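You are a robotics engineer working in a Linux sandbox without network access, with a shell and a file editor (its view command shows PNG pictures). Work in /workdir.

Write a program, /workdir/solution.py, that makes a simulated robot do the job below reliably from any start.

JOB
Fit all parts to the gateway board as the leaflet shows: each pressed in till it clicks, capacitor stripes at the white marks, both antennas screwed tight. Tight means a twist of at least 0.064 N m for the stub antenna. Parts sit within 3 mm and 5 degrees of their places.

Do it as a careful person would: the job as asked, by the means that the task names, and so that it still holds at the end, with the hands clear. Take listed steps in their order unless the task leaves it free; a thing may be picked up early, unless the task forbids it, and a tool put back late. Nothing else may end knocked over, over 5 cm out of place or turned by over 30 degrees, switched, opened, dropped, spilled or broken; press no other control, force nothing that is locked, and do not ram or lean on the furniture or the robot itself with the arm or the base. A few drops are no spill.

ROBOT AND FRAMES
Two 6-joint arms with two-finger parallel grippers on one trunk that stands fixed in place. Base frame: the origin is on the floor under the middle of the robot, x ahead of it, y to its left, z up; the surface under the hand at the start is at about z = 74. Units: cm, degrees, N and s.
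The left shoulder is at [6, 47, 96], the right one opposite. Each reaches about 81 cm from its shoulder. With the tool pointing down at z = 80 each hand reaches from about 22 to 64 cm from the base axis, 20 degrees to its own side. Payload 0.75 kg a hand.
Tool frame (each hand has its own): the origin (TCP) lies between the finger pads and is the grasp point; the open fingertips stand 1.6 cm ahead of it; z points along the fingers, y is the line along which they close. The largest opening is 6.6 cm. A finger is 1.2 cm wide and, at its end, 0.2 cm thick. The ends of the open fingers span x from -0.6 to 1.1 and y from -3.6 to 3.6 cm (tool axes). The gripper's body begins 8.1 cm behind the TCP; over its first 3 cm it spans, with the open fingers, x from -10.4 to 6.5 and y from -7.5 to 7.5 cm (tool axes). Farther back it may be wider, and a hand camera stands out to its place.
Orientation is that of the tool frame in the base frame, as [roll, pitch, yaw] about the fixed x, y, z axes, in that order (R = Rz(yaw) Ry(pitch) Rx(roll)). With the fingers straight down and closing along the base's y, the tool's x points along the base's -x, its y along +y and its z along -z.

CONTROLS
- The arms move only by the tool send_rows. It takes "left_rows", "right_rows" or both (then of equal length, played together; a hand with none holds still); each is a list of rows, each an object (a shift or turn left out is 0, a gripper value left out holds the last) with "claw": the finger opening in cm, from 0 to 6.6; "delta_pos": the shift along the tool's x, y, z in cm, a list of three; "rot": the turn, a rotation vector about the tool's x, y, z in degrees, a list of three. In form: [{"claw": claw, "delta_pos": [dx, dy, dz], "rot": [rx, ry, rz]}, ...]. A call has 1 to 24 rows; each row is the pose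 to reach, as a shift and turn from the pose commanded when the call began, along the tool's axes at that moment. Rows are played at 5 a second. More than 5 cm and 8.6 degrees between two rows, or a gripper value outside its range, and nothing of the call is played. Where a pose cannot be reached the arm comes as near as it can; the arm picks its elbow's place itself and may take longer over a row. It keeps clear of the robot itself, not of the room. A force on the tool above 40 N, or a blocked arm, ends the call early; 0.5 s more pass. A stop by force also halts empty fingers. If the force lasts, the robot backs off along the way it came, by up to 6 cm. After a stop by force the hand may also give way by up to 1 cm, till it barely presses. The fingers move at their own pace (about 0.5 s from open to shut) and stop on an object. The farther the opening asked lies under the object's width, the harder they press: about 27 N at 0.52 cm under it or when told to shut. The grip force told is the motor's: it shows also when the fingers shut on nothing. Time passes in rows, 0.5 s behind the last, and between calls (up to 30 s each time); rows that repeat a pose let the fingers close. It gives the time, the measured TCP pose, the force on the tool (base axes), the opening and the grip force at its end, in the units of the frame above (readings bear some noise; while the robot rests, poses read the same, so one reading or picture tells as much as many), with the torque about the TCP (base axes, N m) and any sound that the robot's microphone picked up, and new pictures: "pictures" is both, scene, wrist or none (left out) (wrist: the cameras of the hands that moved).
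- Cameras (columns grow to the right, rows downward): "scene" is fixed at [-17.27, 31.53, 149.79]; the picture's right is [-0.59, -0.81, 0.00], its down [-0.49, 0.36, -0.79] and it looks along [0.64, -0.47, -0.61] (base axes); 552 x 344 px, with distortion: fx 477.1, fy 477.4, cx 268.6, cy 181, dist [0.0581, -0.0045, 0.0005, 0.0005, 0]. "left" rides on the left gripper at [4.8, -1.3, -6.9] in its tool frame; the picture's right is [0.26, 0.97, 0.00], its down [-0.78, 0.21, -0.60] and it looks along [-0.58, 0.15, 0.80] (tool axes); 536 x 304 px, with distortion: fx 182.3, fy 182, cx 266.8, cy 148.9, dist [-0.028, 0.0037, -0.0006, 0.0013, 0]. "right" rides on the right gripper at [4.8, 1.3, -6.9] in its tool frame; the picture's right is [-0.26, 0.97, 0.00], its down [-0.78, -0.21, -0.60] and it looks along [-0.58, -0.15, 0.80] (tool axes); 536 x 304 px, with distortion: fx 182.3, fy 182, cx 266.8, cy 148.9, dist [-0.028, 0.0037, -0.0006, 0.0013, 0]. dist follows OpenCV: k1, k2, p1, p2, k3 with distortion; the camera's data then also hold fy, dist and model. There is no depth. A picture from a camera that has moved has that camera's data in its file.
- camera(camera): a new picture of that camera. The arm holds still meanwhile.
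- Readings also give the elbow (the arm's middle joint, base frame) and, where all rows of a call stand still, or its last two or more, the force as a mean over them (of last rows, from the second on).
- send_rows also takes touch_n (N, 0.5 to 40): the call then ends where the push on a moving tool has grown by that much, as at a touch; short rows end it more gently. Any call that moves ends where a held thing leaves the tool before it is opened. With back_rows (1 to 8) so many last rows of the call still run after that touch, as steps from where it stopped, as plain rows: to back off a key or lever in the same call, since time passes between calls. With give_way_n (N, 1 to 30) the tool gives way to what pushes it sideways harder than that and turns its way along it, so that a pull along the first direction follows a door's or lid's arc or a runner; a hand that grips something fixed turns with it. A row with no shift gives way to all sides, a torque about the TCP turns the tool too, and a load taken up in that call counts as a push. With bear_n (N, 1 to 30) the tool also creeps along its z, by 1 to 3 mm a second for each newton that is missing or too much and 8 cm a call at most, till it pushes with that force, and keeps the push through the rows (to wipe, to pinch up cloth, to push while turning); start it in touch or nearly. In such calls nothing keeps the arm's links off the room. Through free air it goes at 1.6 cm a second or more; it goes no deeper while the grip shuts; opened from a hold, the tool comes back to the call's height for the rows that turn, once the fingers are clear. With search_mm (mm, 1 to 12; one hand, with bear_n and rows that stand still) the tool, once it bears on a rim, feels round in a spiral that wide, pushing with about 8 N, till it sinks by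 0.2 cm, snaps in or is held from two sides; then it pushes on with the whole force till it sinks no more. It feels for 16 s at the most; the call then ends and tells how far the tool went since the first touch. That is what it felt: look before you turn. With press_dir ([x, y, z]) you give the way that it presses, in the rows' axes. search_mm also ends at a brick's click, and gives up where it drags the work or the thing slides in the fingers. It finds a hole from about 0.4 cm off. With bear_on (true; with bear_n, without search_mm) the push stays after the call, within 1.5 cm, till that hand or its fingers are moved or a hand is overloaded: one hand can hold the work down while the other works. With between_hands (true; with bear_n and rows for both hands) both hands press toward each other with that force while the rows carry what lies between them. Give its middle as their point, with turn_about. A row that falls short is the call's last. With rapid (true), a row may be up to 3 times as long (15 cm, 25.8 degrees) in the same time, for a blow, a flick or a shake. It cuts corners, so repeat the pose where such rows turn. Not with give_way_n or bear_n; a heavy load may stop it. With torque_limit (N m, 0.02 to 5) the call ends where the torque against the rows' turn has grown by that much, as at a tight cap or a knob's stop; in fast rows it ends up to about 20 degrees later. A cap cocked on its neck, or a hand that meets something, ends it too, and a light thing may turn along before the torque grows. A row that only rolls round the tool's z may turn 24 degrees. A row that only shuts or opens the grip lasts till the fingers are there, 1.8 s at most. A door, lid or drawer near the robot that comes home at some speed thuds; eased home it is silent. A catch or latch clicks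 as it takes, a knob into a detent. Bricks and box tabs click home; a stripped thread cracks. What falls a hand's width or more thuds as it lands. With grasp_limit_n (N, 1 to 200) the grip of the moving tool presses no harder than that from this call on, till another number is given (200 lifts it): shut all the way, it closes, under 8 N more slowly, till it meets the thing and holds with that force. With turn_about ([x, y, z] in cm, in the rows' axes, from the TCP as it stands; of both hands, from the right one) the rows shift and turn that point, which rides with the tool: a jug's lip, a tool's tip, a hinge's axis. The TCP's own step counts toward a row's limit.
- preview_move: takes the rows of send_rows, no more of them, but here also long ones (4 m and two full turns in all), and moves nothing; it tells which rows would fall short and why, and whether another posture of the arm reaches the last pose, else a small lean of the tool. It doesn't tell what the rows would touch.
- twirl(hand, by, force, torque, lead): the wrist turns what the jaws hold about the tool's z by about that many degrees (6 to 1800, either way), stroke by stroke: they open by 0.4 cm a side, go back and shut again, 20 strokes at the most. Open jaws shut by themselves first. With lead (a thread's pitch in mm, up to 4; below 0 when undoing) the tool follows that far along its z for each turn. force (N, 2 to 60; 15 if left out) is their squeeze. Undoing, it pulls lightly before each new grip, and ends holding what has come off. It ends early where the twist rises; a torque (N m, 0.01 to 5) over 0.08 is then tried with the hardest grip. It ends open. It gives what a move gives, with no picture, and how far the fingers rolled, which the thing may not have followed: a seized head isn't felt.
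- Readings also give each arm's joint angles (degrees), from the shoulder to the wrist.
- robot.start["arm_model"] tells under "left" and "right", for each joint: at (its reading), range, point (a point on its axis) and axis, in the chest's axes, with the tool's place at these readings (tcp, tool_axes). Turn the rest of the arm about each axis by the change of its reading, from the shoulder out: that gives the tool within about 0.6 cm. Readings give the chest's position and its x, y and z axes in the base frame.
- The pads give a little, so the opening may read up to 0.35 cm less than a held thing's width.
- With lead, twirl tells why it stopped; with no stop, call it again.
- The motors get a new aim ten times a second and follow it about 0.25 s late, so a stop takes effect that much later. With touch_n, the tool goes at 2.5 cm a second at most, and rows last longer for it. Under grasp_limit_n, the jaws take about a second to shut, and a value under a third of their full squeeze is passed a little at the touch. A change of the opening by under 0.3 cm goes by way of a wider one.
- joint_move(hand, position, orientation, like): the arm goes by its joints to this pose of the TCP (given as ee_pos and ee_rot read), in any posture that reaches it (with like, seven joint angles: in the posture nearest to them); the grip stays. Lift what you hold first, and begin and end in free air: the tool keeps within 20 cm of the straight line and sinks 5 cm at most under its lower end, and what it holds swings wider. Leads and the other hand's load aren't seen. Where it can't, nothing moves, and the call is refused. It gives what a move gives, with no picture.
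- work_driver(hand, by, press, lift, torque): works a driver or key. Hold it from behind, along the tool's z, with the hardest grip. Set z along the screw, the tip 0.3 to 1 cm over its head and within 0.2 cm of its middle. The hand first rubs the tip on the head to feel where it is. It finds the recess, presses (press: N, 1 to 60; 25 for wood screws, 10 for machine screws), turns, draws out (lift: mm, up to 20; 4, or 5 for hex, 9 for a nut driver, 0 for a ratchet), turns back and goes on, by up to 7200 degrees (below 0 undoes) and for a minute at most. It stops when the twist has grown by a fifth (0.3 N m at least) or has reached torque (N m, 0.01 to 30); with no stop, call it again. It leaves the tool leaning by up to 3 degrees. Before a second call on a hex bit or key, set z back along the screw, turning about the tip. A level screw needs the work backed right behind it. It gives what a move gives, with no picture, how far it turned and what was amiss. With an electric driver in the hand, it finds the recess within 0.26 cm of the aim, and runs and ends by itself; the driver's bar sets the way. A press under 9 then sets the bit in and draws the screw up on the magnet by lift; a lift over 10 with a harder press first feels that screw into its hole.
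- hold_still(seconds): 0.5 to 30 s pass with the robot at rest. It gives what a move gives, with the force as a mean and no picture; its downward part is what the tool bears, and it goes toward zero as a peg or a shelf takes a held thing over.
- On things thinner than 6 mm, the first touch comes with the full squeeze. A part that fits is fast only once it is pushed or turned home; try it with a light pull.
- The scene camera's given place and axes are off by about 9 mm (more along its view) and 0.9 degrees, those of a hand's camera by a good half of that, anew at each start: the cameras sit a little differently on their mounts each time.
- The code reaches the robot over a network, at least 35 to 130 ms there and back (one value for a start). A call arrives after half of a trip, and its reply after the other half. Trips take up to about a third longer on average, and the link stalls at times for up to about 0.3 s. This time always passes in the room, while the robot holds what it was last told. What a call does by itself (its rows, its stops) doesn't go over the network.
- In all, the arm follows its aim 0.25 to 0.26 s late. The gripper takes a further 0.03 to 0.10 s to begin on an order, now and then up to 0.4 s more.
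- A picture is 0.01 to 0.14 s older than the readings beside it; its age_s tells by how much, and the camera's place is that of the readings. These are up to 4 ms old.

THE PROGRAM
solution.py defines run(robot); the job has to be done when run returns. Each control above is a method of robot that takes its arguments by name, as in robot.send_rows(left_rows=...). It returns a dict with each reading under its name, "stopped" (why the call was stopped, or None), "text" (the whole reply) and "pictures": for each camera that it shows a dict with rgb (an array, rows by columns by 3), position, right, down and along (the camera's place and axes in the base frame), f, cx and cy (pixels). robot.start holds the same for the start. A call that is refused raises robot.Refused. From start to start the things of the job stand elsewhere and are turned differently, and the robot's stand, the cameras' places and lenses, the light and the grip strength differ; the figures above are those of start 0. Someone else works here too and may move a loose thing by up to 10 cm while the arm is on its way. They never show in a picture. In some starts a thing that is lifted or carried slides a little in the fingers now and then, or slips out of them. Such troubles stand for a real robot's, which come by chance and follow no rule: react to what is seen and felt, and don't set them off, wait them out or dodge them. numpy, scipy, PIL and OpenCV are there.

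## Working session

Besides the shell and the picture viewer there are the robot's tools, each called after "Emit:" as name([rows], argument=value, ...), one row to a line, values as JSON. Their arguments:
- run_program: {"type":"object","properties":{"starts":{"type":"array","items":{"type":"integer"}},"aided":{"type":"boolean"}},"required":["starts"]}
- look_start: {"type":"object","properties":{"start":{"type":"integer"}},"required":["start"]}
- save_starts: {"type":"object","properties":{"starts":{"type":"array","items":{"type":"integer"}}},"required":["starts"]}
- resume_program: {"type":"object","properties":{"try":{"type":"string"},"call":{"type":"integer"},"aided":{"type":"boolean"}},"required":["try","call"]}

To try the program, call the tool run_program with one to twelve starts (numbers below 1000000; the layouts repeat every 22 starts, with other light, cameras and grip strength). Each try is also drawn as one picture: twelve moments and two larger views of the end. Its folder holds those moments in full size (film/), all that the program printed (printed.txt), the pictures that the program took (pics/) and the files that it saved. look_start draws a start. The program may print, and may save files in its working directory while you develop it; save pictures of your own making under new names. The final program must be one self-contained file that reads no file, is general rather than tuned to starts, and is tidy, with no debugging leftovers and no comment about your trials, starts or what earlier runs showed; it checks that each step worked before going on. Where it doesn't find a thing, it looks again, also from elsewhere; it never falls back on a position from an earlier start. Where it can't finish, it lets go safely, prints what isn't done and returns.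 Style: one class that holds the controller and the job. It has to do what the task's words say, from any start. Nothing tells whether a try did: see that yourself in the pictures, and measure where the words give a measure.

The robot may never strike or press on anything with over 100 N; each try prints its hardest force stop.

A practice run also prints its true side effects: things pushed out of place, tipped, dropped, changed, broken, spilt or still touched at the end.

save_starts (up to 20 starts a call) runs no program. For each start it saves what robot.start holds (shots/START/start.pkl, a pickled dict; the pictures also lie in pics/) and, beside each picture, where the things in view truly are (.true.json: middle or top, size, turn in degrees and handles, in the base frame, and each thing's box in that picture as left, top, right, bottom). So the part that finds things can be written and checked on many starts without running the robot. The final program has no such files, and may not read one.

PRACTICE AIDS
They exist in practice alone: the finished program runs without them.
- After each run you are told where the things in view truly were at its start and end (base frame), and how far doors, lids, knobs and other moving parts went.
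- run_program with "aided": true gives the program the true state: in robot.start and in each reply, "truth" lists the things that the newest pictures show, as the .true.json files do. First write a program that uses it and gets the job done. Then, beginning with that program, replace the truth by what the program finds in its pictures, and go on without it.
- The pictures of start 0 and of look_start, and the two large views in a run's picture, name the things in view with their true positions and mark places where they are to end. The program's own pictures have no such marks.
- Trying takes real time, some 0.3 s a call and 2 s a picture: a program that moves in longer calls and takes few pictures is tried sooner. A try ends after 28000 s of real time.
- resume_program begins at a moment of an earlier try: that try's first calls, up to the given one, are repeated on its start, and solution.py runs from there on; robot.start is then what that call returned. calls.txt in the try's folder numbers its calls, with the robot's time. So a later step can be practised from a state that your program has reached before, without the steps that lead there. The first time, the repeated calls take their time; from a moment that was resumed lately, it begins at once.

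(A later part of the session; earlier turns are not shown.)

```bash
cd /workdir; cat src/r_screw.py src/s_job.py; cat dev/dbg.py dev/x7.py dev/sm.sh dev/cl.sh dev/ed.py dev/fake.py
```

```text
    # ------------------------------------------------------------ screwing an antenna on

    def plan_strokes(self, part):
        """The hand, the hold and the range of angles for the longest easy strokes on an antenna's nut."""
        obstacles, angles, options = self.obstacles(part), np.arange(360, -360, -8), []
        for hand, lean in itertools.product(HANDS, (0, 15, -15, 24, -24, 32, -32, 40, -40, 48, -48)):
            axes = about(EY, lean) @ DOWN
            hold = pose(0.55 * EZ - axes @ NUT_GRIP, axes)
            tools = pose(part.place[:3, 3], about(EZ, angles)) @ hold
            q, costs = self.posture(hand, tools)[0], self.awkwardness(hand, tools)
            good = np.isfinite(costs) & (np.abs(np.diff(q, axis=0, append=q[-1:])).max(1) < 20)
            good[good] = clearance(tools[good], *hand_skin(self.arms[hand].mount, STROKE_OPENING), obstacles, 0.5) > 0.3 if good.any() else []
            for first, count in itertools.product(range(45), range(5, 24, 2)):
                if good[first:first + count].all():
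                    cost = 30 / (count - 1) ** 0.5 + costs[first:first + count].mean() + costs[first:first + count].max() / 2
                    options.append(Record(cost=cost, hand=hand, hold=hold, angles=angles[first:first + count]))
        if not options:
            raise Trouble("no hand can turn the antenna")
        return min(options, key=lambda option: option.cost)

    def stroke_path(self, strokes, axis):
        """The joint readings along a stroke that tightens."""
        return self.posture(strokes.hand, pose(axis, about(EZ, strokes.angles)) @ strokes.hold)[0]

    def stroke(self, strokes, axis):
        """Grips the nut, turns it under a light push and goes back open."""
        hand, arm, nut = strokes.hand, self.arms[strokes.hand], inverse(strokes.hold)
        path = self.stroke_path(strokes, axis)
        start = self.tool_at(hand, path[0]) @ nut
        self.creep(hand, start, nut)
        self.line_up(hand, start, nut, 0.1)
        self.rest(hand, 0)
        if abs(arm.width - 1.3) > 0.25:
            self.rest(hand, STROKE_OPENING)
            raise Trouble("the antenna's nut is not between the fingers")
        self.follow(hand, path[1:], False, force=(nut, -3 * EZ))
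        self.rest(hand, STROKE_OPENING)
        self.follow(hand, self.stroke_path(strokes, axis + 0.3 * EZ)[-2::-1])

    def tighten(self, part):
        """Screws down an antenna that stands on its jack."""
        strokes = self.plan_strokes(part)
        hand, nut = strokes.hand, inverse(strokes.hold)
        self.use(hand)
        self.rest(hand, STROKE_OPENING)
        view = self.go_over(hand, self.tool_at(hand, self.stroke_path(strokes, part.place[:3, 3])[0]), 1.5)
        axis = (self.board_shift(view) @ part.place)[:3, 3]
        for _ in range(int(STROKE_TURNS * 360 / np.ptp(strokes.angles)) + 1):
            self.stroke(strokes, axis)
        self.lift(hand, 6.5)

    # ------------------------------------------------------------ the job

    def free_sockets(self, kind):
        used = [part.socket for part in self.parts if part.state == "seated"]
        return [socket for socket in kind.sockets if socket not in used]

    def setbacks_at(self, part):
        """What has gone wrong before with a part at this one's place."""
        middle = middle_of(part.kind, part.place)
        return [setback for setback in self.setbacks if np.linalg.norm(setback.point - middle) < 1.5]

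    def prepare(self):
        """Finds the station, calibrates both arms on it and looks over the bench."""
        self.locate_station()
        self.calibrate_arm("right", [(0, 0, 1.5), (0, -3, 1.5), (0, 4, 1.5), (0, -8, 1.5), (-3, 8, 1.5), (3, -3, 1.5),
                                     (-3, 0, 1.5), (3, 8, 1.5)])
        self.calibrate_arm("left", [(0, 14, 1), (0, 12, 1), (0, 10, 1), (0, 14, 1), (2, 20, 0), (2, 30, 0)])
        self.perceive(self.sweep(self.bench_spots(), 28))

    def next_part(self, kinds):
        """The most promising loose part of one of these kinds, or else one that may turn out to be such."""
        colours = [colour for family in FAMILIES for kind in kinds if kind.colour in family for colour in family]
        loose = [part for part in self.parts if part.state == "loose" and len(self.setbacks_at(part)) < 6]
        likely = [part for part in loose if any(part.kind is kind for kind in kinds)]
        likely = likely or [part for part in loose if part.kind.colour in colours and not part.examined]
        return min(likely, key=lambda part: len(self.setbacks_at(part)) - part.examined / 2 - part.match / 4, default=None)

    def search(self, thorough):
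        """Looks for missing parts: near where one has vanished, or else over the whole bench."""
        spots = self.bench_spots()
        if self.vacated:
            spots = spots[np.linalg.norm(spots - self.vacated.pop(), axis=1) < 12]
        elif thorough:
            for part in self.parts:
                part.examined = False
        self.perceive(self.sweep(spots, 21))

    def advance(self, part):
        """Takes a loose part one stage on: a close look at it, a carry to a better place, or into its socket."""
        setback = Record(point=middle_of(part.kind, part.place), hand=None)
        self.setbacks.append(setback)
        if not part.examined:
            if any(found.examined for found in self.examine(part)):
                self.setbacks.pop()
            return
        carry = self.plan(part, self.free_sockets(part.kind)[:1])
        if carry is None:
            part.examined = False
            raise Trouble("no way to grasp the %s" % part.kind.name)
        setback.hand, setback.axes = carry.hand, (part.place @ carry.hold)[:3, :3]
        self.pick(part, carry)
        if carry.socket is None:
            self.lay_down(part, carry)
        else:
            self.insert(part, carry)

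    def recover(self):
        """After trouble: eases the arms, lifts them clear and lays down what they hold."""
        for hand, arm in self.arms.items():
            for _ in range(3):
                try:
                    if arm.held or not arm.in_step:
                        self.rest(hand)
                        self.lift(hand, 2.5)
                    if arm.held:
                        self.put_aside(hand)
                    break
                except (Trouble, self.robot.Refused) as trouble:
                    self.note(trouble)

    def note(self, trouble):
        print("At %.0f s: %s." % (self.reply["clock"], trouble))

    def fit_step(self, kinds):
        """Does one step of the leaflet, as far as it can be done."""
        sweeps = 0
        for _ in range(15 + 12 * sum(len(kind.sockets) for kind in kinds)):
            wanted = [kind for kind in kinds if self.free_sockets(kind)]
            part = self.next_part(wanted)
            sweeps += not part and not self.vacated
            if not wanted or sweeps > 2:
                return
            try:
                self.advance(part) if part else self.search(sweeps > 1)
            except (Trouble, self.robot.Refused) as trouble:
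                self.note(trouble)
                self.recover()
# ---- development harness
import pickle,time,sys,traceback,io,os
np.set_printoptions(precision=2,suppress=True,linewidth=200)
LOGF=open('log.txt','w'); VIEWS=[]; CALLS=[]; T0=time.time(); BASE=[0]; LIMIT=[2400]
def log(*a): print(*a,file=LOGF,flush=True)
def extra(text): return ' | '.join(l for l in text.split('\n') if not l.startswith(('left_','right_','chest','clock','left joints','right joints','truth')))[:300]
class Spy:
    def __init__(s,r): s._r=r; s.start=r.start; s.Refused=r.Refused; s.truth=r.start.get('truth')
    def __getattr__(s,name):
        f=getattr(s._r,name)
        def g(**k):
            r=f(**k)
            if r.get('truth'): s.truth=r['truth']
            CALLS.append((name,k,{a:b for a,b in r.items() if a not in('pictures','truth')}))
            return r
        return g
class Pk(pickle.Pickler):
    def persistent_id(s,o): return o.name if isinstance(o,Record) and any(o is k for k in MODELS) else None
class Up(pickle.Unpickler):
    def persistent_load(s,n): return [k for k in MODELS if k.name==n][0]
def dumps(o): b=io.BytesIO(); Pk(b).dump(o); return b.getvalue()
def state(s):
    d={k:v for k,v in vars(s).items() if k not in('robot','reply') and not callable(v)}
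    d['arms']={h:Record(**{**vars(a),'masks':{}}) for h,a in s.arms.items()}; return d
def ncall(): return len(CALLS)+BASE[0]
def checkpoint(s,note=''):
    os.makedirs('st',exist_ok=True); open(f'st/{ncall()}.pkl','wb').write(dumps(state(s))); log('CHECKPOINT',ncall(),note,'cpu',round(time.process_time()))
def restore(s,path):
    vars(s).update(Up(open(path,'rb')).load()); BASE[0]=int(os.path.basename(path)[:-4]); s.take(s.robot.start)
def rel(s,T): return inverse(s.station)@T
def hook(A):
    take=A.take; vo=A.view_of
    def t(s,r):
        take(s,r)
        if CALLS:
            n,k,_=CALLS[-1]; h=k.get('hand') or ('left' if 'left_rows' in k else 'right'); a=s.arms[h]; T=s.tool(h)
            if a.held: T=T@a.held.in_hand
            if s.station is not None: T=inverse(s.station)@T
            o={x:y for x,y in k.items() if x not in('hand','left_rows','right_rows','position','orientation','like','pictures')}
            fr=sys._getframe(1); who=[]
            while fr and len(who)<4:
                if fr.f_code.co_name not in('send','t','w','follow','moved','refit','adv'): who.append(fr.f_code.co_name)
                fr=fr.f_back
            log(f"  #{ncall()} t{r['clock']} {who[0]}/{who[1] if len(who)>1 else ''} {h[0]}{'*' if a.held else ''}",T[:3,3],'rv' if a.held else 'z',turn_vector(T[:3,:3]).round(1) if a.held else T[:3,2],'F',a.force.round(0),'w',a.width,r[h+'_finger_force'],o or '',extra(r['text']))
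        return r
    def v(s,h):
        w=vo(s,h); a=s.arms[h]; VIEWS.append(dict(n=ncall(),hand=h,rgb=cv2.imencode('.png',w.rgb.astype(np.uint8))[1].tobytes(),tool=w.tool,camera=w.camera,lens=w.lens,q=w.q,width=w.width,truth=s.reply.get('truth'),tag='/'.join(f.name for f in traceback.extract_stack()[-2:-9:-1] if f.name not in('send','follow','w','adv')),gains=w.gains,station=s.station,leaflet=s.leaflet,mount=a.mount,parts=dumps(s.parts)))
        if len(VIEWS)%50==0: flush_views()
        return w
    A.take=t; A.view_of=v
    def wrap(name,show):
        f=getattr(A,name,None)
        if f is None: return
        def w(s,*a,**k):
            t0=time.process_time(); r=f(s,*a,**k); log(name.upper(),show(s,r,*a),'(%.1fs)'%(time.process_time()-t0)); return r
        setattr(A,name,w)
    pd=lambda s,p:f"{p.kind.name} {middle_of(p.kind,p.place).round(1)} up{p.place[2,:3]} m{p.match:.2f}{' ex' if p.examined else ''}{'' if p.flat else ' lean'}"
    wrap('perceive',lambda s,r,*a:'; '.join(pd(s,p) for p in r))
    wrap('plan',lambda s,c,p,*a:pd(s,p)+(' NONE' if c is None else f" -> {c.hand} {c.socket} more{c.more} slant {slant((p.place@c.hold)[:3,2]):.0f}>{slant((c.goal@c.hold)[:3,2]):.0f} w{c.width:.2f}+{c.opening-c.width:.1f} tip{apply(c.hold,FINGERTIP)} y{c.hold[:3,1]} camup {(p.place@c.hold)[2,0]:.1f}>{(c.goal@c.hold)[2,0]:.1f}"))
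    wrap('sight_socket',lambda s,r,p,c,v:f"seat {rel(s,r)[:3,3]} fix {difference(r,c.goal)} part-seat {difference(s.place_of(p),r)}")
    rh=A.refit_held
    def refit(s,h,view,*a,**k):
        p=s.arms[h].held; b=p.in_hand; r=rh(s,h,view,*a,**k); L=pose(p.kind.height/2*EZ); log('REFIT',r,'taken' if p.in_hand is not b else ''); return r
    A.refit_held=refit
    def note(s,t): log('TROUBLE',t)
    A.note=note
    ad=A.advance
    def adv(s,p):
        checkpoint(s,pd(s,p))
        if s.reply['clock']>LIMIT[0]: raise Exception('time limit')
        return ad(s,p)
    A.advance=adv
    wrap('feel_in',lambda s,r,p,h,seat,d:f"{p.kind.name} {r} off {difference(s.place_of(p),seat)} depth {d:.2f}")
    wrap('press_home',lambda s,r,p,h,seat:f"{p.kind.name} {r} off {difference(s.place_of(p),seat)}")
    wrap('search',lambda s,r,*a:a)
hook(GatewayAssembler)
def flush_views():
    i=(len(VIEWS)-1)//50; pickle.dump(VIEWS[i*50:],open(f'views{i:02d}.pkl','wb'))
    if len(VIEWS)%50==0:
        for d in VIEWS: d.clear()
def dump(s):
    if len(VIEWS)%50: flush_views()
    pickle.dump(CALLS,open('calls.pkl','wb')); checkpoint(s,'end')
    log('real',time.time()-T0,'cpu',time.process_time(),'mem',__import__('resource').getrusage(0).ru_maxrss//1000); print('seated',[p.socket for p in s.parts if p.state=='seated'])
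def run(robot):
    s=GatewayAssembler(Spy(robot))
    try:
        s.prepare()
        for step in STEPS[2:-1]+STEPS[:2]: s.fit_step(step)
    except Exception: log(traceback.format_exc())
    dump(s)
#!/bin/bash
# summary of a run's log
grep -v '^  #' /workdir/runs/$1/log.txt | grep -v '^REFIT\|^SIGHT\|^SEARCH' | sed -E 's/^CHECKPOINT ([0-9]+).*/@\1/; s/np.float64//g; s/  */ /g; s/\([0-9.]+s\)//; s/ camup.*//; s/-0\. /0 /g; s/0\. /0 /g; s/\[ /[/g; s/^PERCEIVE/see/' | cut -c1-${2:-150} | awk '/^@/{printf "%s ",$0;next}{print}'
#!/bin/bash
# cl.sh RUN from to: the calls' log
awk -v a=$2 -v b=$3 '/^  #/{n=substr($1,2)+0} n>=a&&n<=b' /workdir/runs/$1/log.txt | sed -E 's/np.float64//g; s/  */ /g; s/-0\. /0 /g; s/\. / /g; s/\.\]/]/g; s/\[ /[/g; s/ t[0-9.]+ / /; s/array//; s/\([0-9.]+s\)//' | cut -c1-${4:-170}
def sub(p,a,b,n=1):
    p='/workdir/'+(p if '/' in p else 'src/'+p+'.py'); s=open(p).read(); assert a in s,(p,a[:80]); open(p,'w').write(s.replace(a,b) if n==0 else s.replace(a,b,n))
def method(p,name,new):
    import re
    p='/workdir/src/'+p+'.py'; s=open(p).read(); m=re.search(r'^( *)def '+name+r'\(',s,re.M); ind=m.group(1)
    e=re.search(r'\n\n+(?= {0,%d}\S)'%len(ind),s[m.start():]); end=m.start()+e.start() if e else len(s.rstrip('\n'))
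    open(p,'w').write(s[:m.start()]+new.strip('\n')+s[end:] if new.strip() else s[:m.start()]+s[end:].lstrip('\n'))
from lib import *
class Up(pickle.Unpickler):
    def persistent_load(s,n): return [k for k in MODELS if k.name==n][0]
def state(run,n):
    s=GatewayAssembler.__new__(GatewayAssembler); vars(s).update(Up(open(f'/workdir/runs/{run}/st/{n}.pkl','rb')).load())
    for a in s.arms.values(): a.in_step=True
    if not hasattr(s,'setbacks'): s.setbacks=[]
    return s
def views(run,lo=0,hi=1e9):
    import io
    for f in sorted(glob.glob(f'/workdir/runs/{run}/views*.pkl')):
        for d in pickle.load(open(f,'rb')):
            if d and lo<=d['n']<=hi:
                v=Record(**d); v.rgb=cv2.imdecode(np.frombuffer(v.rgb,np.uint8),1).astype(np.float32); v.parts=Up(io.BytesIO(v.parts)).load(); yield v
def full(v):
    v.finger_distance=finger_distance(v.lens,v.rgb.shape,v.mount,round(v.width,1)); v.scenery=scenery_of(v,v.station,v.leaflet); return v
```

```bash
cd /workdir; cat src/c_see.py src/d_fit.py
```

```text
# ---------------------------------------------------------------- measuring with the hand cameras

def pixel_slopes(lens, camera, points, normals):
    """How far each point's pixel moves along its normal as the point moves along the outer axes."""
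    local = apply(inverse(camera), points)
    change = project(lens, local[:, None] + 0.01 * np.eye(3)) - project(lens, local)[:, None]
    return 100 * (change * normals[:, None]).sum(-1) @ camera[:3, :3].T


def step_slopes(slopes, points, pivot):
    """The same for a step of the whole body that the points belong to."""
    return np.c_[slopes, np.radians(np.cross(points - pivot, slopes))]


def robust_step(slopes, errors, sigma, prior, offset):
    """The step that best removes the errors while keeping near the prior, and what the errors tell of it."""
    step = np.zeros(slopes.shape[1])
    for softness in (6.0, 3.0, 2.0, 2.0):
        weight = 1 / sigma ** 2 / (1 + ((errors - slopes @ step) / sigma / softness) ** 2) ** 2
        information = (slopes.T * weight) @ slopes
        step = np.linalg.solve(information + prior, slopes.T @ (weight * errors) - prior @ offset)
    return step, information, np.abs(errors - slopes @ step) < 2.5 * sigma


def joined(*finders):
    return lambda camera: [np.concatenate(column) for column in zip(*(find(camera) for find in finders))]


def fit_camera(lens, camera, start, spread, stages):
    """Refines a camera's pose; each stage finds points of known lines in the picture."""
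    prior = np.diag(1 / np.square(spread))
    for find, sigma in stages:
        points, normals, errors, clear = find(camera)
        points, normals, errors = points[clear], normals[clear], errors[clear]
        slopes = -step_slopes(pixel_slopes(lens, camera, points, normals), points, camera[:3, 3])
        step, information, good = robust_step(slopes, errors, sigma, prior, difference(camera, start))
        camera = nudged(camera, step)
    return Record(camera=camera, information=information, found=int(good.sum()), tried=len(clear))


def search_camera(lens, start, spread, shapes, widths, rng):
    """Coarse search for the camera's pose at which each set of lines encloses its marked pixels."""
    total = np.zeros(6)
    for i, width in enumerate(widths):
        images = [cv2.GaussianBlur(inside, (0, 0), 0.6 * width) for _, _, inside in shapes]

        def score(steps):
            back = inverse(nudged(start, total + steps))
            contrasts = []
            for (points, directions, _), image in zip(shapes, images):
                pixels, normals = line_normals(lens, apply(back, points), directions @ back[:, :3, :3].swapaxes(1, 2))
                contrast = sample(image, pixels - width * normals) - sample(image, pixels + width * normals)
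                contrasts.append(contrast * in_picture(image, pixels))
            return np.hstack(contrasts).mean(1) - 0.002 * (((total + steps) / spread) ** 2).sum(1)

        total = total + best_of(score, np.array(spread) / (1 + 1.5 * i), 8, 300, rng)[0]
    return nudged(start, total)


def measure_mount(view, start, rng):
    """The camera's pose on the hand, from the outlines of the open fingers."""
    points, directions = along_lines(FINGER_EDGES, 0.25)
    points = points + view.width / 2 * EY
    points, directions = np.r_[points, points @ MIRROR], np.r_[directions, -directions @ MIRROR]
    light = view.rgb.max(2)
    spread = (0.6, 0.6, 0.6, 0.5, 0.5, 0.5)

    def finder(reach):
        def find(camera):
            back = inverse(camera)
            pixels, normals = line_normals(view.lens, apply(back, points), directions @ back[:3, :3].T)
            errors, rise = find_steps(light, pixels, normals, reach)
            dark = sample(light, pixels + (errors - 2.5)[:, None] * normals) < 125
            return points, normals, errors, (rise > 35) & dark & in_picture(light, pixels, 6)
        return find

    guess = search_camera(view.lens, start, spread, [(points, directions, np.clip((130 - light) / 50, 0, 1))],
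                          (7, 2.5), rng)
    fit = fit_camera(view.lens, guess, start, spread, [(finder(r), r / 10) for r in (8, 5, 3, 2)])
    return fit if fit.found > 0.65 * fit.tried else None


def greenness(rgb):
    """1 where a pixel has the board's green, 0 where it is not green at all."""
    return np.clip(((rgb[..., 1] - np.maximum(rgb[..., 0], rgb[..., 2])) / (rgb[..., 1] + 20) - 0.03) / 0.15, 0, 1)


def pinkness(rgb):
    return np.clip(((np.minimum(rgb[..., 0], 1.15 * rgb[..., 2]) - rgb[..., 1]) / (rgb[..., 0] + 20) + 0.06) / 0.16, 0, 1)


def blueness(rgb):
    return np.clip(((rgb[..., 2] - rgb[..., 0]) / (rgb[..., 2] + 20) - 0.08) / 0.15, 0, 1)


def balance(mat):
    """The gains that give the mat its usual colour."""
    return (np.array([125.0, 165.0, 200.0]) / mat).astype(np.float32)


def find_pattern(view, start, spread, pattern, rng):
    """The level pose near the start at which each group of points falls on its colour."""
    maps = [cv2.GaussianBlur(colour(view.rgb), (0, 0), 1.0) for _, colour, _ in pattern]

    def places(steps):
        return nudged(start, np.insert(steps, [2, 2, 2], 0, axis=-1))

    def score(steps):
        local = inverse(view.camera) @ places(steps)
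        total = -0.003 * ((steps / spread) ** 2).sum(1)
        for image, (points, _, weight) in zip(maps, pattern):
            pixels = project(view.lens, apply(local, points))
            total += weight * np.where(in_picture(image, pixels), sample(image, pixels), 0.3).mean(1)
        return total

    step, value = best_of(score, np.array(spread, float), 12, 500, rng)
    return places(step), value


def find_station(view, rng):
    """Roughly where the green board lies between its two pink trays."""
    sides = np.array([[-1], [1]])
    trays = grid(np.linspace(-7, 10, 6), (sides * np.linspace(18.6, 44.7, 7)).ravel(), TRAY_LEVEL)
    board = grid(np.linspace(-8, 8, 6), np.linspace(-13.5, 13.5, 7), 0)
    pattern = [(trays, pinkness, 0.7), (board, greenness, 0.3)]
    return find_pattern(view, pose([50, -20, TABLE_HEIGHT - TABLE_LEVEL]), (8, 18, 4), pattern, rng)


def find_leaflet(view, station, rng):
    """Where the leaflet's foot cuts the blue mat off."""
    heights = np.array([1.0, 3.0, 5.0])[:, None] * unit(np.array([15.4, 0, 25.2]))
    sheet = np.concatenate([heights + y * EY for y in (-20.2, 20.2)] + [heights[0] + grid([0], range(-18, 19, 4), 0)])
    mat = np.concatenate([heights + y * EY for y in (-22, 22)] + [grid([-0.9], range(-18, 19, 4), 0)])
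    pattern = [(mat, blueness, 1.0), (sheet, blueness, -1.0)]
    return find_pattern(view, station @ pose([20, 0, TABLE_LEVEL]), (3, 9, 4), pattern, rng)


def measure_board(view, start, spread, blockers, rng):
    """The camera's pose in the station's frame, from the board's rim and the frames printed on it."""
    green, pink = greenness(view.rgb), pinkness(view.rgb)
    white = cv2.GaussianBlur(np.log(view.rgb.sum(2) + 60), (0, 0), 0.5)

    def visible(camera, lines, bodies, margin):
        back = inverse(camera)
        local = apply(back, lines[0])
        pixels, normals = line_normals(view.lens, local, lines[1] @ back[:3, :3].T)
        keep = in_picture(green, pixels, 5) & (local[:, 2] > 2)
        keep &= sample(view.finger_distance, pixels) > margin + 1
        points, pixels, normals = lines[0][keep], pixels[keep], normals[keep]
        for side in (-1, 1):
            rays = sight_lines(view.lens, np.r_[pixels + 2 * side * normals, [[0, 0]]])[:-1] @ camera[:3, :3].T
            keep = np.isinf(nearest_entry(bodies, camera[:3, 3], rays))
            points, pixels, normals = points[keep], pixels[keep], normals[keep]
        return points, pixels, normals

    def rim(image, lines, reach):
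        def find(camera):
            points, pixels, normals = visible(camera, lines, blockers, reach / 2)
            errors, rise = find_steps(image, pixels, normals, reach)
            return points, normals, errors, rise > 0.25
        return find

    def frames(reach):
        def find(camera):
            points, pixels, normals = visible(camera, PRINT_POINTS, blockers, 2)
            offsets = np.arange(-reach, reach + 0.01, 0.5)
            middle, left, right = (across(white, pixels, normals, offsets + k) for k in (0, -1.7, 1.7))
            errors, ridge = peak(middle - (left + right) / 2 - 0.3 * np.abs(left - right), offsets)
            return points, normals, errors, ridge > 0.03
        return find

    camera, stages = start, [(frames(2.5), 0.5), (frames(2), 0.3), (frames(1.5), 0.25)]
    if spread[0] > 0.2:
        rims = [(green, RIM_POINTS), (pink, tray_rims(start[:3, 3]))]
        shapes = [(points, -directions, np.where(view.finger_distance > 0, image, 0.5).astype(np.float32))
                  for image, (points, directions) in rims]
        camera = search_camera(view.lens, start, spread, shapes, (10, 3) if spread[0] > 0.5 else (3,), rng)
        stages = [(joined(*(rim(*r, reach) for r in rims)), reach / 6) for reach in (6, 3)] + [
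            (joined(frames(reach), rim(*rims[1], 2.5)), sigma) for reach, sigma in ((3, 0.7), (2, 0.4), (1.5, 0.3))]
    return fit_camera(view.lens, camera, start, spread, stages)


def finger_distance(lens, shape, mount, width):
    """For each pixel, how many pixels it lies from the fingers."""
    v, u = np.mgrid[0:shape[0]:2, 0:shape[1]:2]
    rays = sight_lines(lens, np.stack([u, v], -1) + 0.5) @ mount[:3, :3].T
    free = np.isinf(nearest_entry(fingers_at(np.eye(4), width), mount[:3, 3], rays)).reshape(u.shape)
    distance = cv2.distanceTransform(free.astype(np.uint8), cv2.DIST_L2, 5)
    return cv2.resize(np.maximum(2 * distance - 1, 0), shape[1::-1])


def shows(view, points, margin):
    """Which points lie in the picture, that many pixels from its border and from the fingers."""
    local = apply(inverse(view.camera), points)
    pixels = project(view.lens, local)
    return (local[..., 2] > 1) & in_picture(view.rgb, pixels, margin) & (sample(view.finger_distance, pixels) > margin)


def weight_root(information, floor):
    """The matrix that weighs a measured pose, allowing for a least uncertainty."""
    covariance = np.linalg.inv(information + 1e-6 * np.eye(6)) + np.diag(np.square(floor))
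    return np.linalg.cholesky(np.linalg.inv(covariance)).T



# ---------------------------------------------------------------- finding the parts in pictures

def tones(rgb):
    """Warmth, tint and lightness of colours."""
    return np.log(rgb + 25) @ np.array([[70, 0, -70], [41, -82, 41], [33, 33, 33]]).T - (0, 0, 400)


def colour_table():
    """For each colour, in steps of four, how likely each material is."""
    tone = tones(4 * np.mgrid[0:64, 0:64, 0:64].reshape(3, -1).T + 1.5)
    odds = np.zeros((len(tone), len(PLAIN)), np.float32)
    for material, middle, (a, b, c, d, e, f) in COLOURS:
        far = np.square((tone - middle) @ np.linalg.inv([[a, b, d], [0, c, e], [0, 0, f]])).sum(1)
        odds[:, MATERIALS.index(material)] += (1 + far / 8) ** -5.5 / (a * c * f)
    odds[:, :2] *= np.clip(np.exp((tone[:, 2:] - 55) / 15), 0.1, 4)
    return (odds / (odds.sum(1, keepdims=True) + 1e-30)).reshape(64, 64, 64, -1).astype(np.float16)


COLOUR_TABLE = colour_table()
SHARP = 12
FAMILIES = (("orange", "red"), ("blue", "navy"), ("green",), ("white",), ("black",))


def materials_in(rgb):
    index = np.clip(rgb / 4, 0, 63).astype(np.uint8)
    return COLOUR_TABLE[index[..., 0], index[..., 1], index[..., 2]].astype(np.float32)


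def covered_by(view, parts, margin):
    """Which pixels these parts cover, widened by a margin in cm."""
    mask = np.zeros(view.rgb.shape[:2], np.uint8)
    for part in parts:
        local = apply(inverse(view.camera) @ part.place, part.kind.hull.vertices)
        if local[:, 2].min() > 1 and (np.abs(local[:, :2]).max(1) < 2 * local[:, 2]).all():
            rim = cv2.convexHull(project(view.lens, local).round().astype(np.int32))
            cv2.fillConvexPoly(mask, rim, 1)
            cv2.polylines(mask, [rim], True, 1, 1 + int(2 * margin * view.lens[0] / local[:, 2].mean()))
    return mask > 0


def blobs_in(view, parts):
    """Areas in the parts' colours that neither the scenery nor the known parts explain."""
    chances = materials_in(view.rgb * view.gains)
    free = (view.finger_distance > 4) & ~covered_by(view, parts, 0.3)
    eye, found = view.camera[:3, 3], []
    for colours in FAMILIES:
        numbers = [PLAIN.index(colour) for colour in colours]
        mask = (chances[..., numbers].sum(2) > 0.6) & free & (view.scenery >> numbers[0] & 1 == 0)
        count, labels, stats, centres = cv2.connectedComponentsWithStats(
            cv2.morphologyEx(mask.astype(np.uint8), cv2.MORPH_OPEN, np.ones((3, 3))))
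        for label in range(1, count):
            line = sight_lines(view.lens, centres[label])[0]
            ray = view.camera[:3, :3] @ unit(line)
            distance = (TABLE_HEIGHT + 1.2 - eye[2]) / min(ray[2], -0.01)
            area = stats[label, 4] * (distance / view.lens[0]) ** 2 / np.linalg.norm(line) ** 3
            if 0 < distance < 48 and slant(ray) < 80 and 0.5 < area < 60:
                mine = cv2.GaussianBlur((labels == label).astype(np.float32), (0, 0), view.lens[0] / distance)
                ray = view.camera[:3, :3] @ unit(sight_lines(view.lens, cv2.minMaxLoc(mine)[3])[0])
                found.append(Record(colours=colours, eye=eye, ray=ray, point=eye + distance * ray, area=area, view=view,
                                    worth=stats[label, 4] / distance))
    return found


def patch_of(view, middle, radius, others=(), screens=()):
    """The piece of a view round a point, with each pixel's evidence for each material; None if it is out of sight."""
    local = apply(inverse(view.camera), middle)
    if local[2] < 2 or np.abs(local[:2]).max() > 2 * local[2]:
        return None
    half = 1.1 * radius * view.lens[0] * np.linalg.norm(local) / local[2] ** 2 + 4
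    u0, v0 = np.maximum(project(view.lens, local) - half, 0).astype(int)
    u1, v1 = np.maximum(project(view.lens, local) + half, 0).astype(int)
    rgb = view.rgb[v0:v1, u0:u1].astype(np.float32) * view.gains
    if min(rgb.shape[:2]) < 10:
        return None
    lens, scale = (*view.lens[:2], view.lens[2] - u0, view.lens[3] - v0, *view.lens[4:]), view.lens[0] / np.linalg.norm(local)
    v, u = np.mgrid[0:rgb.shape[0], 0:rgb.shape[1]]
    rays = sight_lines(lens, np.stack([u, v], -1)).reshape(*u.shape, 3)
    free = (view.finger_distance > 1.5)[v0:v1, u0:u1] & ~covered_by(view, others, 0.05)[v0:v1, u0:u1]
    free &= nearest_entry(screens, view.camera[:3, 3], rays @ view.camera[:3, :3].T) > local[2] - 1
    free[[0, -1]], free[:, [0, -1]] = False, False
    chances, tone = materials_in(rgb), tones(rgb).astype(np.float32)
    doubtful = chances * ((view.scenery[v0:v1, u0:u1, None] >> np.arange(len(PLAIN))) & 1)
    evidence = ((chances - doubtful) @ EVIDENCE + doubtful @ np.where(EVIDENCE > 0, 0, 2 * EVIDENCE).clip(-1)).astype(np.float32)
    around = cv2.medianBlur(np.clip(tone[..., 2] + 40, 0, 255).astype(np.uint8), 2 * int(0.35 * scale) + 3) - 40.0
    for material, (sign, weight) in SPOTS.items():
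        spots = cv2.GaussianBlur(np.maximum(sign * (tone[..., 2] - around), 0), (0, 0), 0.06 * scale)
        evidence[..., MATERIALS.index(material)] += weight * np.clip(spots / 6 - 0.5, -1, 1)
    return Record(view=view, window=np.s_[v0:v1, u0:u1], rgb=rgb, tones=tone, lens=lens, camera=view.camera, free=free,
                  evidence=evidence * free[..., None], blurred={}, rays=rays, scale=scale)


def softened(patch, kind, blur):
    """A patch's evidence for a part's materials, one below the other, blurred; details are widened first."""
    if (blur, kind.name) not in patch.blurred:
        layers = []
        for material in kind.samples.palette:
            layer, width = patch.evidence[..., material], 2 * int(0.7 * blur * patch.scale) + 1
            if MATERIALS[material] != kind.colour:
                layer = cv2.dilate(layer, np.ones((width, width)))
            layers.append(cv2.GaussianBlur(layer, (0, 0), max(blur * patch.scale, 0.5)) * patch.free)
        patch.blurred[blur, kind.name] = np.concatenate(layers)
    return patch.blurred[blur, kind.name]


def rough_scores(kind, places, patches, blur):
    """How well the colours bear out each pose of a part, in square cm; the evidence is blurred by that many cm."""
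    total, samples = 0, kind.samples
    for patch in patches:
        rows = patch.rgb.shape[0]
        local = (inverse(patch.camera) @ places).astype(np.float32)
        pixels = project(patch.lens, apply(local, samples.points))
        pixels[..., 1] = np.clip(pixels[..., 1], 0, rows - 1) + rows * samples.layers
        eyes = inverse(local)[:, :3, 3] - kind.height / 2 * EZ
        facing = np.maximum(unit(eyes) @ samples.normals.T, 0) * samples.seen[(eyes @ DIRECTIONS.T).argmax(1)]
        size = (patch.lens[0] / patch.scale) ** 2 / (eyes ** 2).sum(1)
        total = total + size * (facing * sample(softened(patch, kind, blur), pixels)).sum(1)
    return total


def drawn(kind, place, patch):
    """The material that each pixel of a patch shows if the part lies there; -1 beside the part."""
    eye = inverse(place) @ patch.camera
    rays = patch.rays @ eye[:3, :3].T
    inside = np.isfinite(entry(kind.hull, eye[:3, 3], rays))
    picture = np.full(inside.shape, -1)
    picture[inside] = kind.materials[first_piece(kind.pieces, eye[:3, 3], rays[inside])[0]]
    return picture


def fine_score(kind, place, patches):
    """The evidence for a pose from pixels and edges, and the area of the part in sight (square cm)."""
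    score = most = 0
    for patch in patches:
        picture = drawn(kind, place, patch)
        edges = find_edges(kind, place, patch, 1.5)
        score += 0.06 * (edges.weights * (edges.strength * np.exp(-edges.errors ** 2) - 0.3)).sum()
        score += np.take_along_axis(patch.evidence, picture[..., None], 2).sum() / patch.scale ** 2
        most += ((picture >= 0) & (picture != MATERIALS.index("mirror")) & patch.free).sum() / patch.scale ** 2
    return score, most


def middle_of(kind, place):
    return apply(place, kind.height / 2 * EZ)


def moved(kind, places, steps):
    """Poses of a part nudged about its middle."""
    return nudged(places @ pose(kind.height / 2 * EZ), steps) @ pose(-kind.height / 2 * EZ)


def find_edges(kind, place, patch, reach):
    """Where the part's visible edges lie in a patch: points, their normals in the picture and the offsets found."""
    edges, eye = kind.edges, inverse(place) @ patch.camera
    facing = (unit(eye[:3, 3] - edges.points)[:, None] * edges.normals).sum(-1)
    rim = facing.prod(1) < 0
    crease = (facing.min(1) > 0.25) & (edges.normals.prod(1).sum(1) < 0.5) & (reach < 3)
    keep = np.nonzero(rim | crease)[0]
    keep = keep[first_piece(kind.pieces, eye[:3, 3], edges.points[keep] - eye[:3, 3])[1] > 0.997]
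    local = inverse(eye)
    pixels, normals = line_normals(patch.lens, apply(local, edges.points[keep]), edges.directions[keep] @ local[:3, :3].T)
    beside = pixels + np.array([-1.2, 1.2])[:, None, None] * normals
    rays = sight_lines(patch.lens, np.r_[beside.reshape(-1, 2), [[0, 0]]])[:-1] @ eye[:3, :3].T
    first, second = kind.materials[first_piece(kind.pieces, eye[:3, 3], rays)[0]].reshape(2, -1)
    offsets = np.arange(-reach, reach + 0.01, 0.5)

    def rise(image, gap):
        return across(image, pixels, normals, offsets + gap) - across(image, pixels, normals, offsets - gap)

    change, rows = rise(patch.evidence, 1.25), np.arange(len(keep))
    agreement = change[rows, :, second] - change[rows, :, first]
    sharpness = np.linalg.norm(rise(patch.tones, 0.75), axis=-1) - np.linalg.norm(rise(patch.tones, 2.25), axis=-1) / 3
    response = np.sqrt(np.maximum(sharpness, 0) / SHARP) * (0.6 + 0.4 * np.clip(agreement, -1, 1))
    errors, strength = peak(response + (reach >= 3) * agreement / 2, offsets)
    free = sample(patch.free.astype(np.float32), pixels + np.array([-2.0, 2.0])[:, None, None] * normals).min(0) > 0.99
    clear = free & ((first != second) | crease[keep])
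    return Record(points=apply(place, edges.points[keep][clear]), normals=normals[clear], errors=errors[clear],
                  weights=np.where(first != second, 1, 0.5)[clear], strength=np.minimum(strength, 1)[clear])


def fit_edges(kind, place, patches, prior=None, start=None, reaches=(4, 3, 2, 1.5, 1.5)):
    """Refines a part's pose by its edges, near a start pose of which the prior tells how well it is known."""
    start = place if start is None else start
    prior = np.diag(1 / np.square([0.5] * 3 + [10] * 3)) if prior is None else prior
    lift = pose(kind.height / 2 * EZ)
    for reach in reaches:
        slopes, errors = [], []
        for patch in patches:
            edges = find_edges(kind, place, patch, reach)
            trust = edges.weights * edges.strength * (edges.strength > 0.25)
            along = pixel_slopes(patch.lens, patch.camera, edges.points, edges.normals)
            slopes.append(step_slopes(along, edges.points, middle_of(kind, place)) * trust[:, None])
            errors.append(edges.errors * trust)
        step, information, _ = robust_step(np.concatenate(slopes), np.concatenate(errors), 0.15 + reach / 7, 4 * prior,
                                           difference(place @ lift, start @ lift))
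        place = moved(kind, place, step)
    return place, information / 4


# Per round of the search: blur, shift and turn of the trials, trials for each pose, poses kept.
SEARCH_ROUNDS = ((0.3, 0.5, 6, 2, 40), (0.3, 0.25, 9, 8, 20), (0.3, 0.15, 7, 12, 10), (0.12, 0.12, 5, 20, 6),
                 (0.06, 0.07, 3, 25, 3))


def distinct(kind, places):
    """The poses that differ clearly from all before them."""
    turned = (places[:, None, :3, :3] @ kind.symmetry).reshape(len(places), -1, 9)
    alike = (turned @ places[:, :3, :3].reshape(-1, 9).T).max(1) > 1 + 2 * np.cos(np.radians(14))
    middles = apply(places, [kind.height / 2 * EZ])[:, 0]
    alike &= np.linalg.norm(middles[:, None] - middles, axis=-1) < 0.6
    return places[~np.tril(alike, -1).any(1)]


def sunk(kind, places, ground):
    """How deep each pose puts a part into the table or into one of the ground's bodies."""
    corners = apply(places, kind.hull.vertices[::1 + len(kind.hull.vertices) // 24])
    depth = TABLE_HEIGHT - corners[..., 2]
    for body in ground:
        depth = np.maximum(depth, -(corners @ body.normals.T + body.heights).max(-1))
    return np.maximum(depth.max(-1) - 0.12, 0)


def search_part(kind, blob, site, patches, rng):
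    """The poses on a blob's line of sight that the colours bear out best: flat on the floor, and leaning."""
    def on_ray(heights):
        return blob.eye + np.multiply.outer((site.floor + heights - blob.eye[2]) / blob.ray[2], blob.ray)

    spins = pose(rotation=about(EZ, np.arange(0, 360 / len(kind.symmetry[:2]), 15)))[:, None]
    middles = on_ray(apply(kind.rests, [kind.bulk[0].vertices.mean(0)])[:, 0, 2])
    flat = (pose(middles * [1, 1, 0] + site.floor * EZ) @ spins @ kind.rests).reshape(-1, 4, 4)
    leaning = pose(on_ray(rng.uniform(0.3, 2.2, 250)), Rotation.random(250, random_state=rng).as_matrix())
    found = []
    for places, freedom in ((flat, [1, 1, 0, 0, 0, 1]), (leaning @ pose(-kind.height / 2 * EZ), 1)):
        if found and not site.may_lean:
            return found[0], []
        if found:
            tipped = rng.normal(0, [0.2] * 3 + [15] * 3, (16, len(found[0]), 6))
            places = np.r_[places, moved(kind, found[0], tipped).reshape(-1, 4, 4)]
        for blur, shift, swing, tries, kept in SEARCH_ROUNDS:
            steps = rng.normal(0, [shift] * 3 + [swing] * 3, (max(tries, 200 // len(places)), len(places), 6)) * freedom
            trials = np.r_[[places], moved(kind, places, steps)]
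            scores = (rough_scores(kind, trials.reshape(-1, 4, 4), patches, blur).reshape(trials.shape[:2])
                      - 4 * sunk(kind, trials, site.ground))
            best = np.argsort(-scores.max(0))[:3 * kept]
            places = distinct(kind, trials[scores.argmax(0)[best], best])[:kept]
        found.append(places)
    return found


def twins_of(kind, place):
    """Kinds and poses that look much like this one."""
    turns = [np.eye(3), *about(np.eye(3), [180] * 3)]
    if kind.name == "capacitor":
        turns = [flip @ roll for flip in turns[:2] for roll in about(EZ, np.arange(0, 360, 15))]
    elif kind.name in ("relay", "3-way plug") or "card" in kind.name:
        axis = EY if kind.name == "relay" else EX
        turns += [quarter @ t for quarter in about(axis, [90]) for t in turns]
    lift = pose((kind.height / 2 if "plug" in kind.name else kind.bulk[0].vertices[:, 2].mean()) * EZ)
    alike = [other for other in MODELS if other is kind or "card" in other.name and "card" in kind.name]
    return [(other, place @ lift @ pose(rotation=t) @ inverse(lift)) for other in alike for t in turns]


def scenery_of(view, station, leaflet):
    """For each pixel, a bit for each material that the fixed things there can look like."""
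    v, u = np.mgrid[0:view.rgb.shape[0]:4, 0:view.rgb.shape[1]:4]
    rays = sight_lines(view.lens, np.stack([u, v], -1) + 1.5) @ view.camera[:3, :3].T
    eye = view.camera[:3, 3]
    depth = (TABLE_HEIGHT - eye[2]) / np.minimum(rays[:, 2], -1e-3)
    away = (np.abs(apply(inverse(station), eye + rays * depth[:, None])[:, :2] - (9.5, 0)) > (37, 64)).any(1)
    away |= nearest_entry([(PLINTH, np.eye(4)), (LEAFLET, leaflet), (LEAFLET_MARGIN, leaflet)], eye, rays) < depth
    bits = np.zeros(view.rgb.shape[:2], np.uint16)
    for where, materials in ((away, PLAIN[2:]),
                             (np.isfinite(nearest_entry([(b, station) for b in CARRIER], eye, rays)), ("black", "white", "gold")),
                             (np.isfinite(nearest_entry([(BOARD, station)], eye, rays)), ("green",))):
        wide = cv2.resize(cv2.dilate(where.reshape(u.shape).astype(np.uint8), np.ones((3, 3))), bits.shape[::-1])
        bits |= wide * np.uint16(sum(1 << MATERIALS.index(m) for m in materials))
    return bits


def laid(kind, place, floor):
    """The nearest pose in which a part rests flat on the floor."""
    ups = kind.rests[:, 2, :3] @ place[:3, :3].T
    up = ups[ups[:, 2].argmax()]
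    if kind.name == "capacitor" and abs(place[2, 2]) < 0.7:
        up = unit(EZ - place[2, 2] * place[:3, 2])
    elif kind.name == "capacitor" and place[2, 2] > 0:
        up = place[:3, 2]
    place = moved(kind, place, np.r_[0, 0, 0, unit(np.cross(up, EZ)) * slant(-up)])
    return shifted(place, (floor - apply(place, kind.hull.vertices)[:, 2].min()) * EZ)


def resting_prior(kind, place):
    """How well the pose of a part that rests flat is known beforehand."""
    prior = np.diag(1 / np.square([0.5, 0.5, 0.07, 0.5, 0.5, 10]))
    if kind.name == "capacitor":
        off_axis = np.eye(3) - np.outer(place[:3, 2], place[:3, 2])
        prior[3:, 3:] = off_axis @ prior[3:, 3:] @ off_axis + np.eye(3) / 100
    return prior


def polish(kind, place, patches, floor=None):
    """The best of a pose and its look-alikes once their edges are fitted; flat on the floor if one is given."""
    def refined(other, spot, reaches):
        return fit_edges(other, spot, patches, None if floor is None else resting_prior(other, spot), reaches=reaches)

    twins = twins_of(kind, refined(kind, place, (4, 3, 2))[0])
    if floor is not None:
        twins = [(other, laid(other, spot, floor)) for other, spot in twins]
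    twins.sort(key=lambda twin: -rough_scores(twin[0], twin[1][None], patches, 0)[0])
    end_for_end = [twin for twin in twins[3:] if twin[1][:3, 2] @ twins[0][1][:3, 2] < -0.7]
    fits = []
    for other, spot in twins[:3] + end_for_end[:1]:
        spot, information = refined(other, spot, (3, 2, 1.5))
        score, most = fine_score(other, spot, patches)
        fits.append(Record(kind=other, place=spot, information=information, score=score, most=most, flat=floor is not None))
    return max(fits, key=lambda fit: fit.score)


def recognise(kinds, blob, site, patches, rng):
    """The kind of part and the pose that best explain a blob; site tells what it may rest on."""
    starts = ([], [])
    for kind in kinds:
        for group, places in zip(starts, search_part(kind, blob, site, patches, rng)):
            group += [(rough_scores(kind, place[None], patches, 0)[0], kind, place) for place in places]
    fits = [polish(kind, place, patches, floor) for group, floor, count in zip(starts, (site.floor, None), (2, 1))
            for _, kind, place in sorted(group, key=lambda start: -start[0])[:count + (len(kinds) > 1)]]
    return max(fits, key=lambda fit: fit.score - fit.most * (0.15 + 0.04 * (not fit.flat) + sunk(fit.kind, fit.place, site.ground)))
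```

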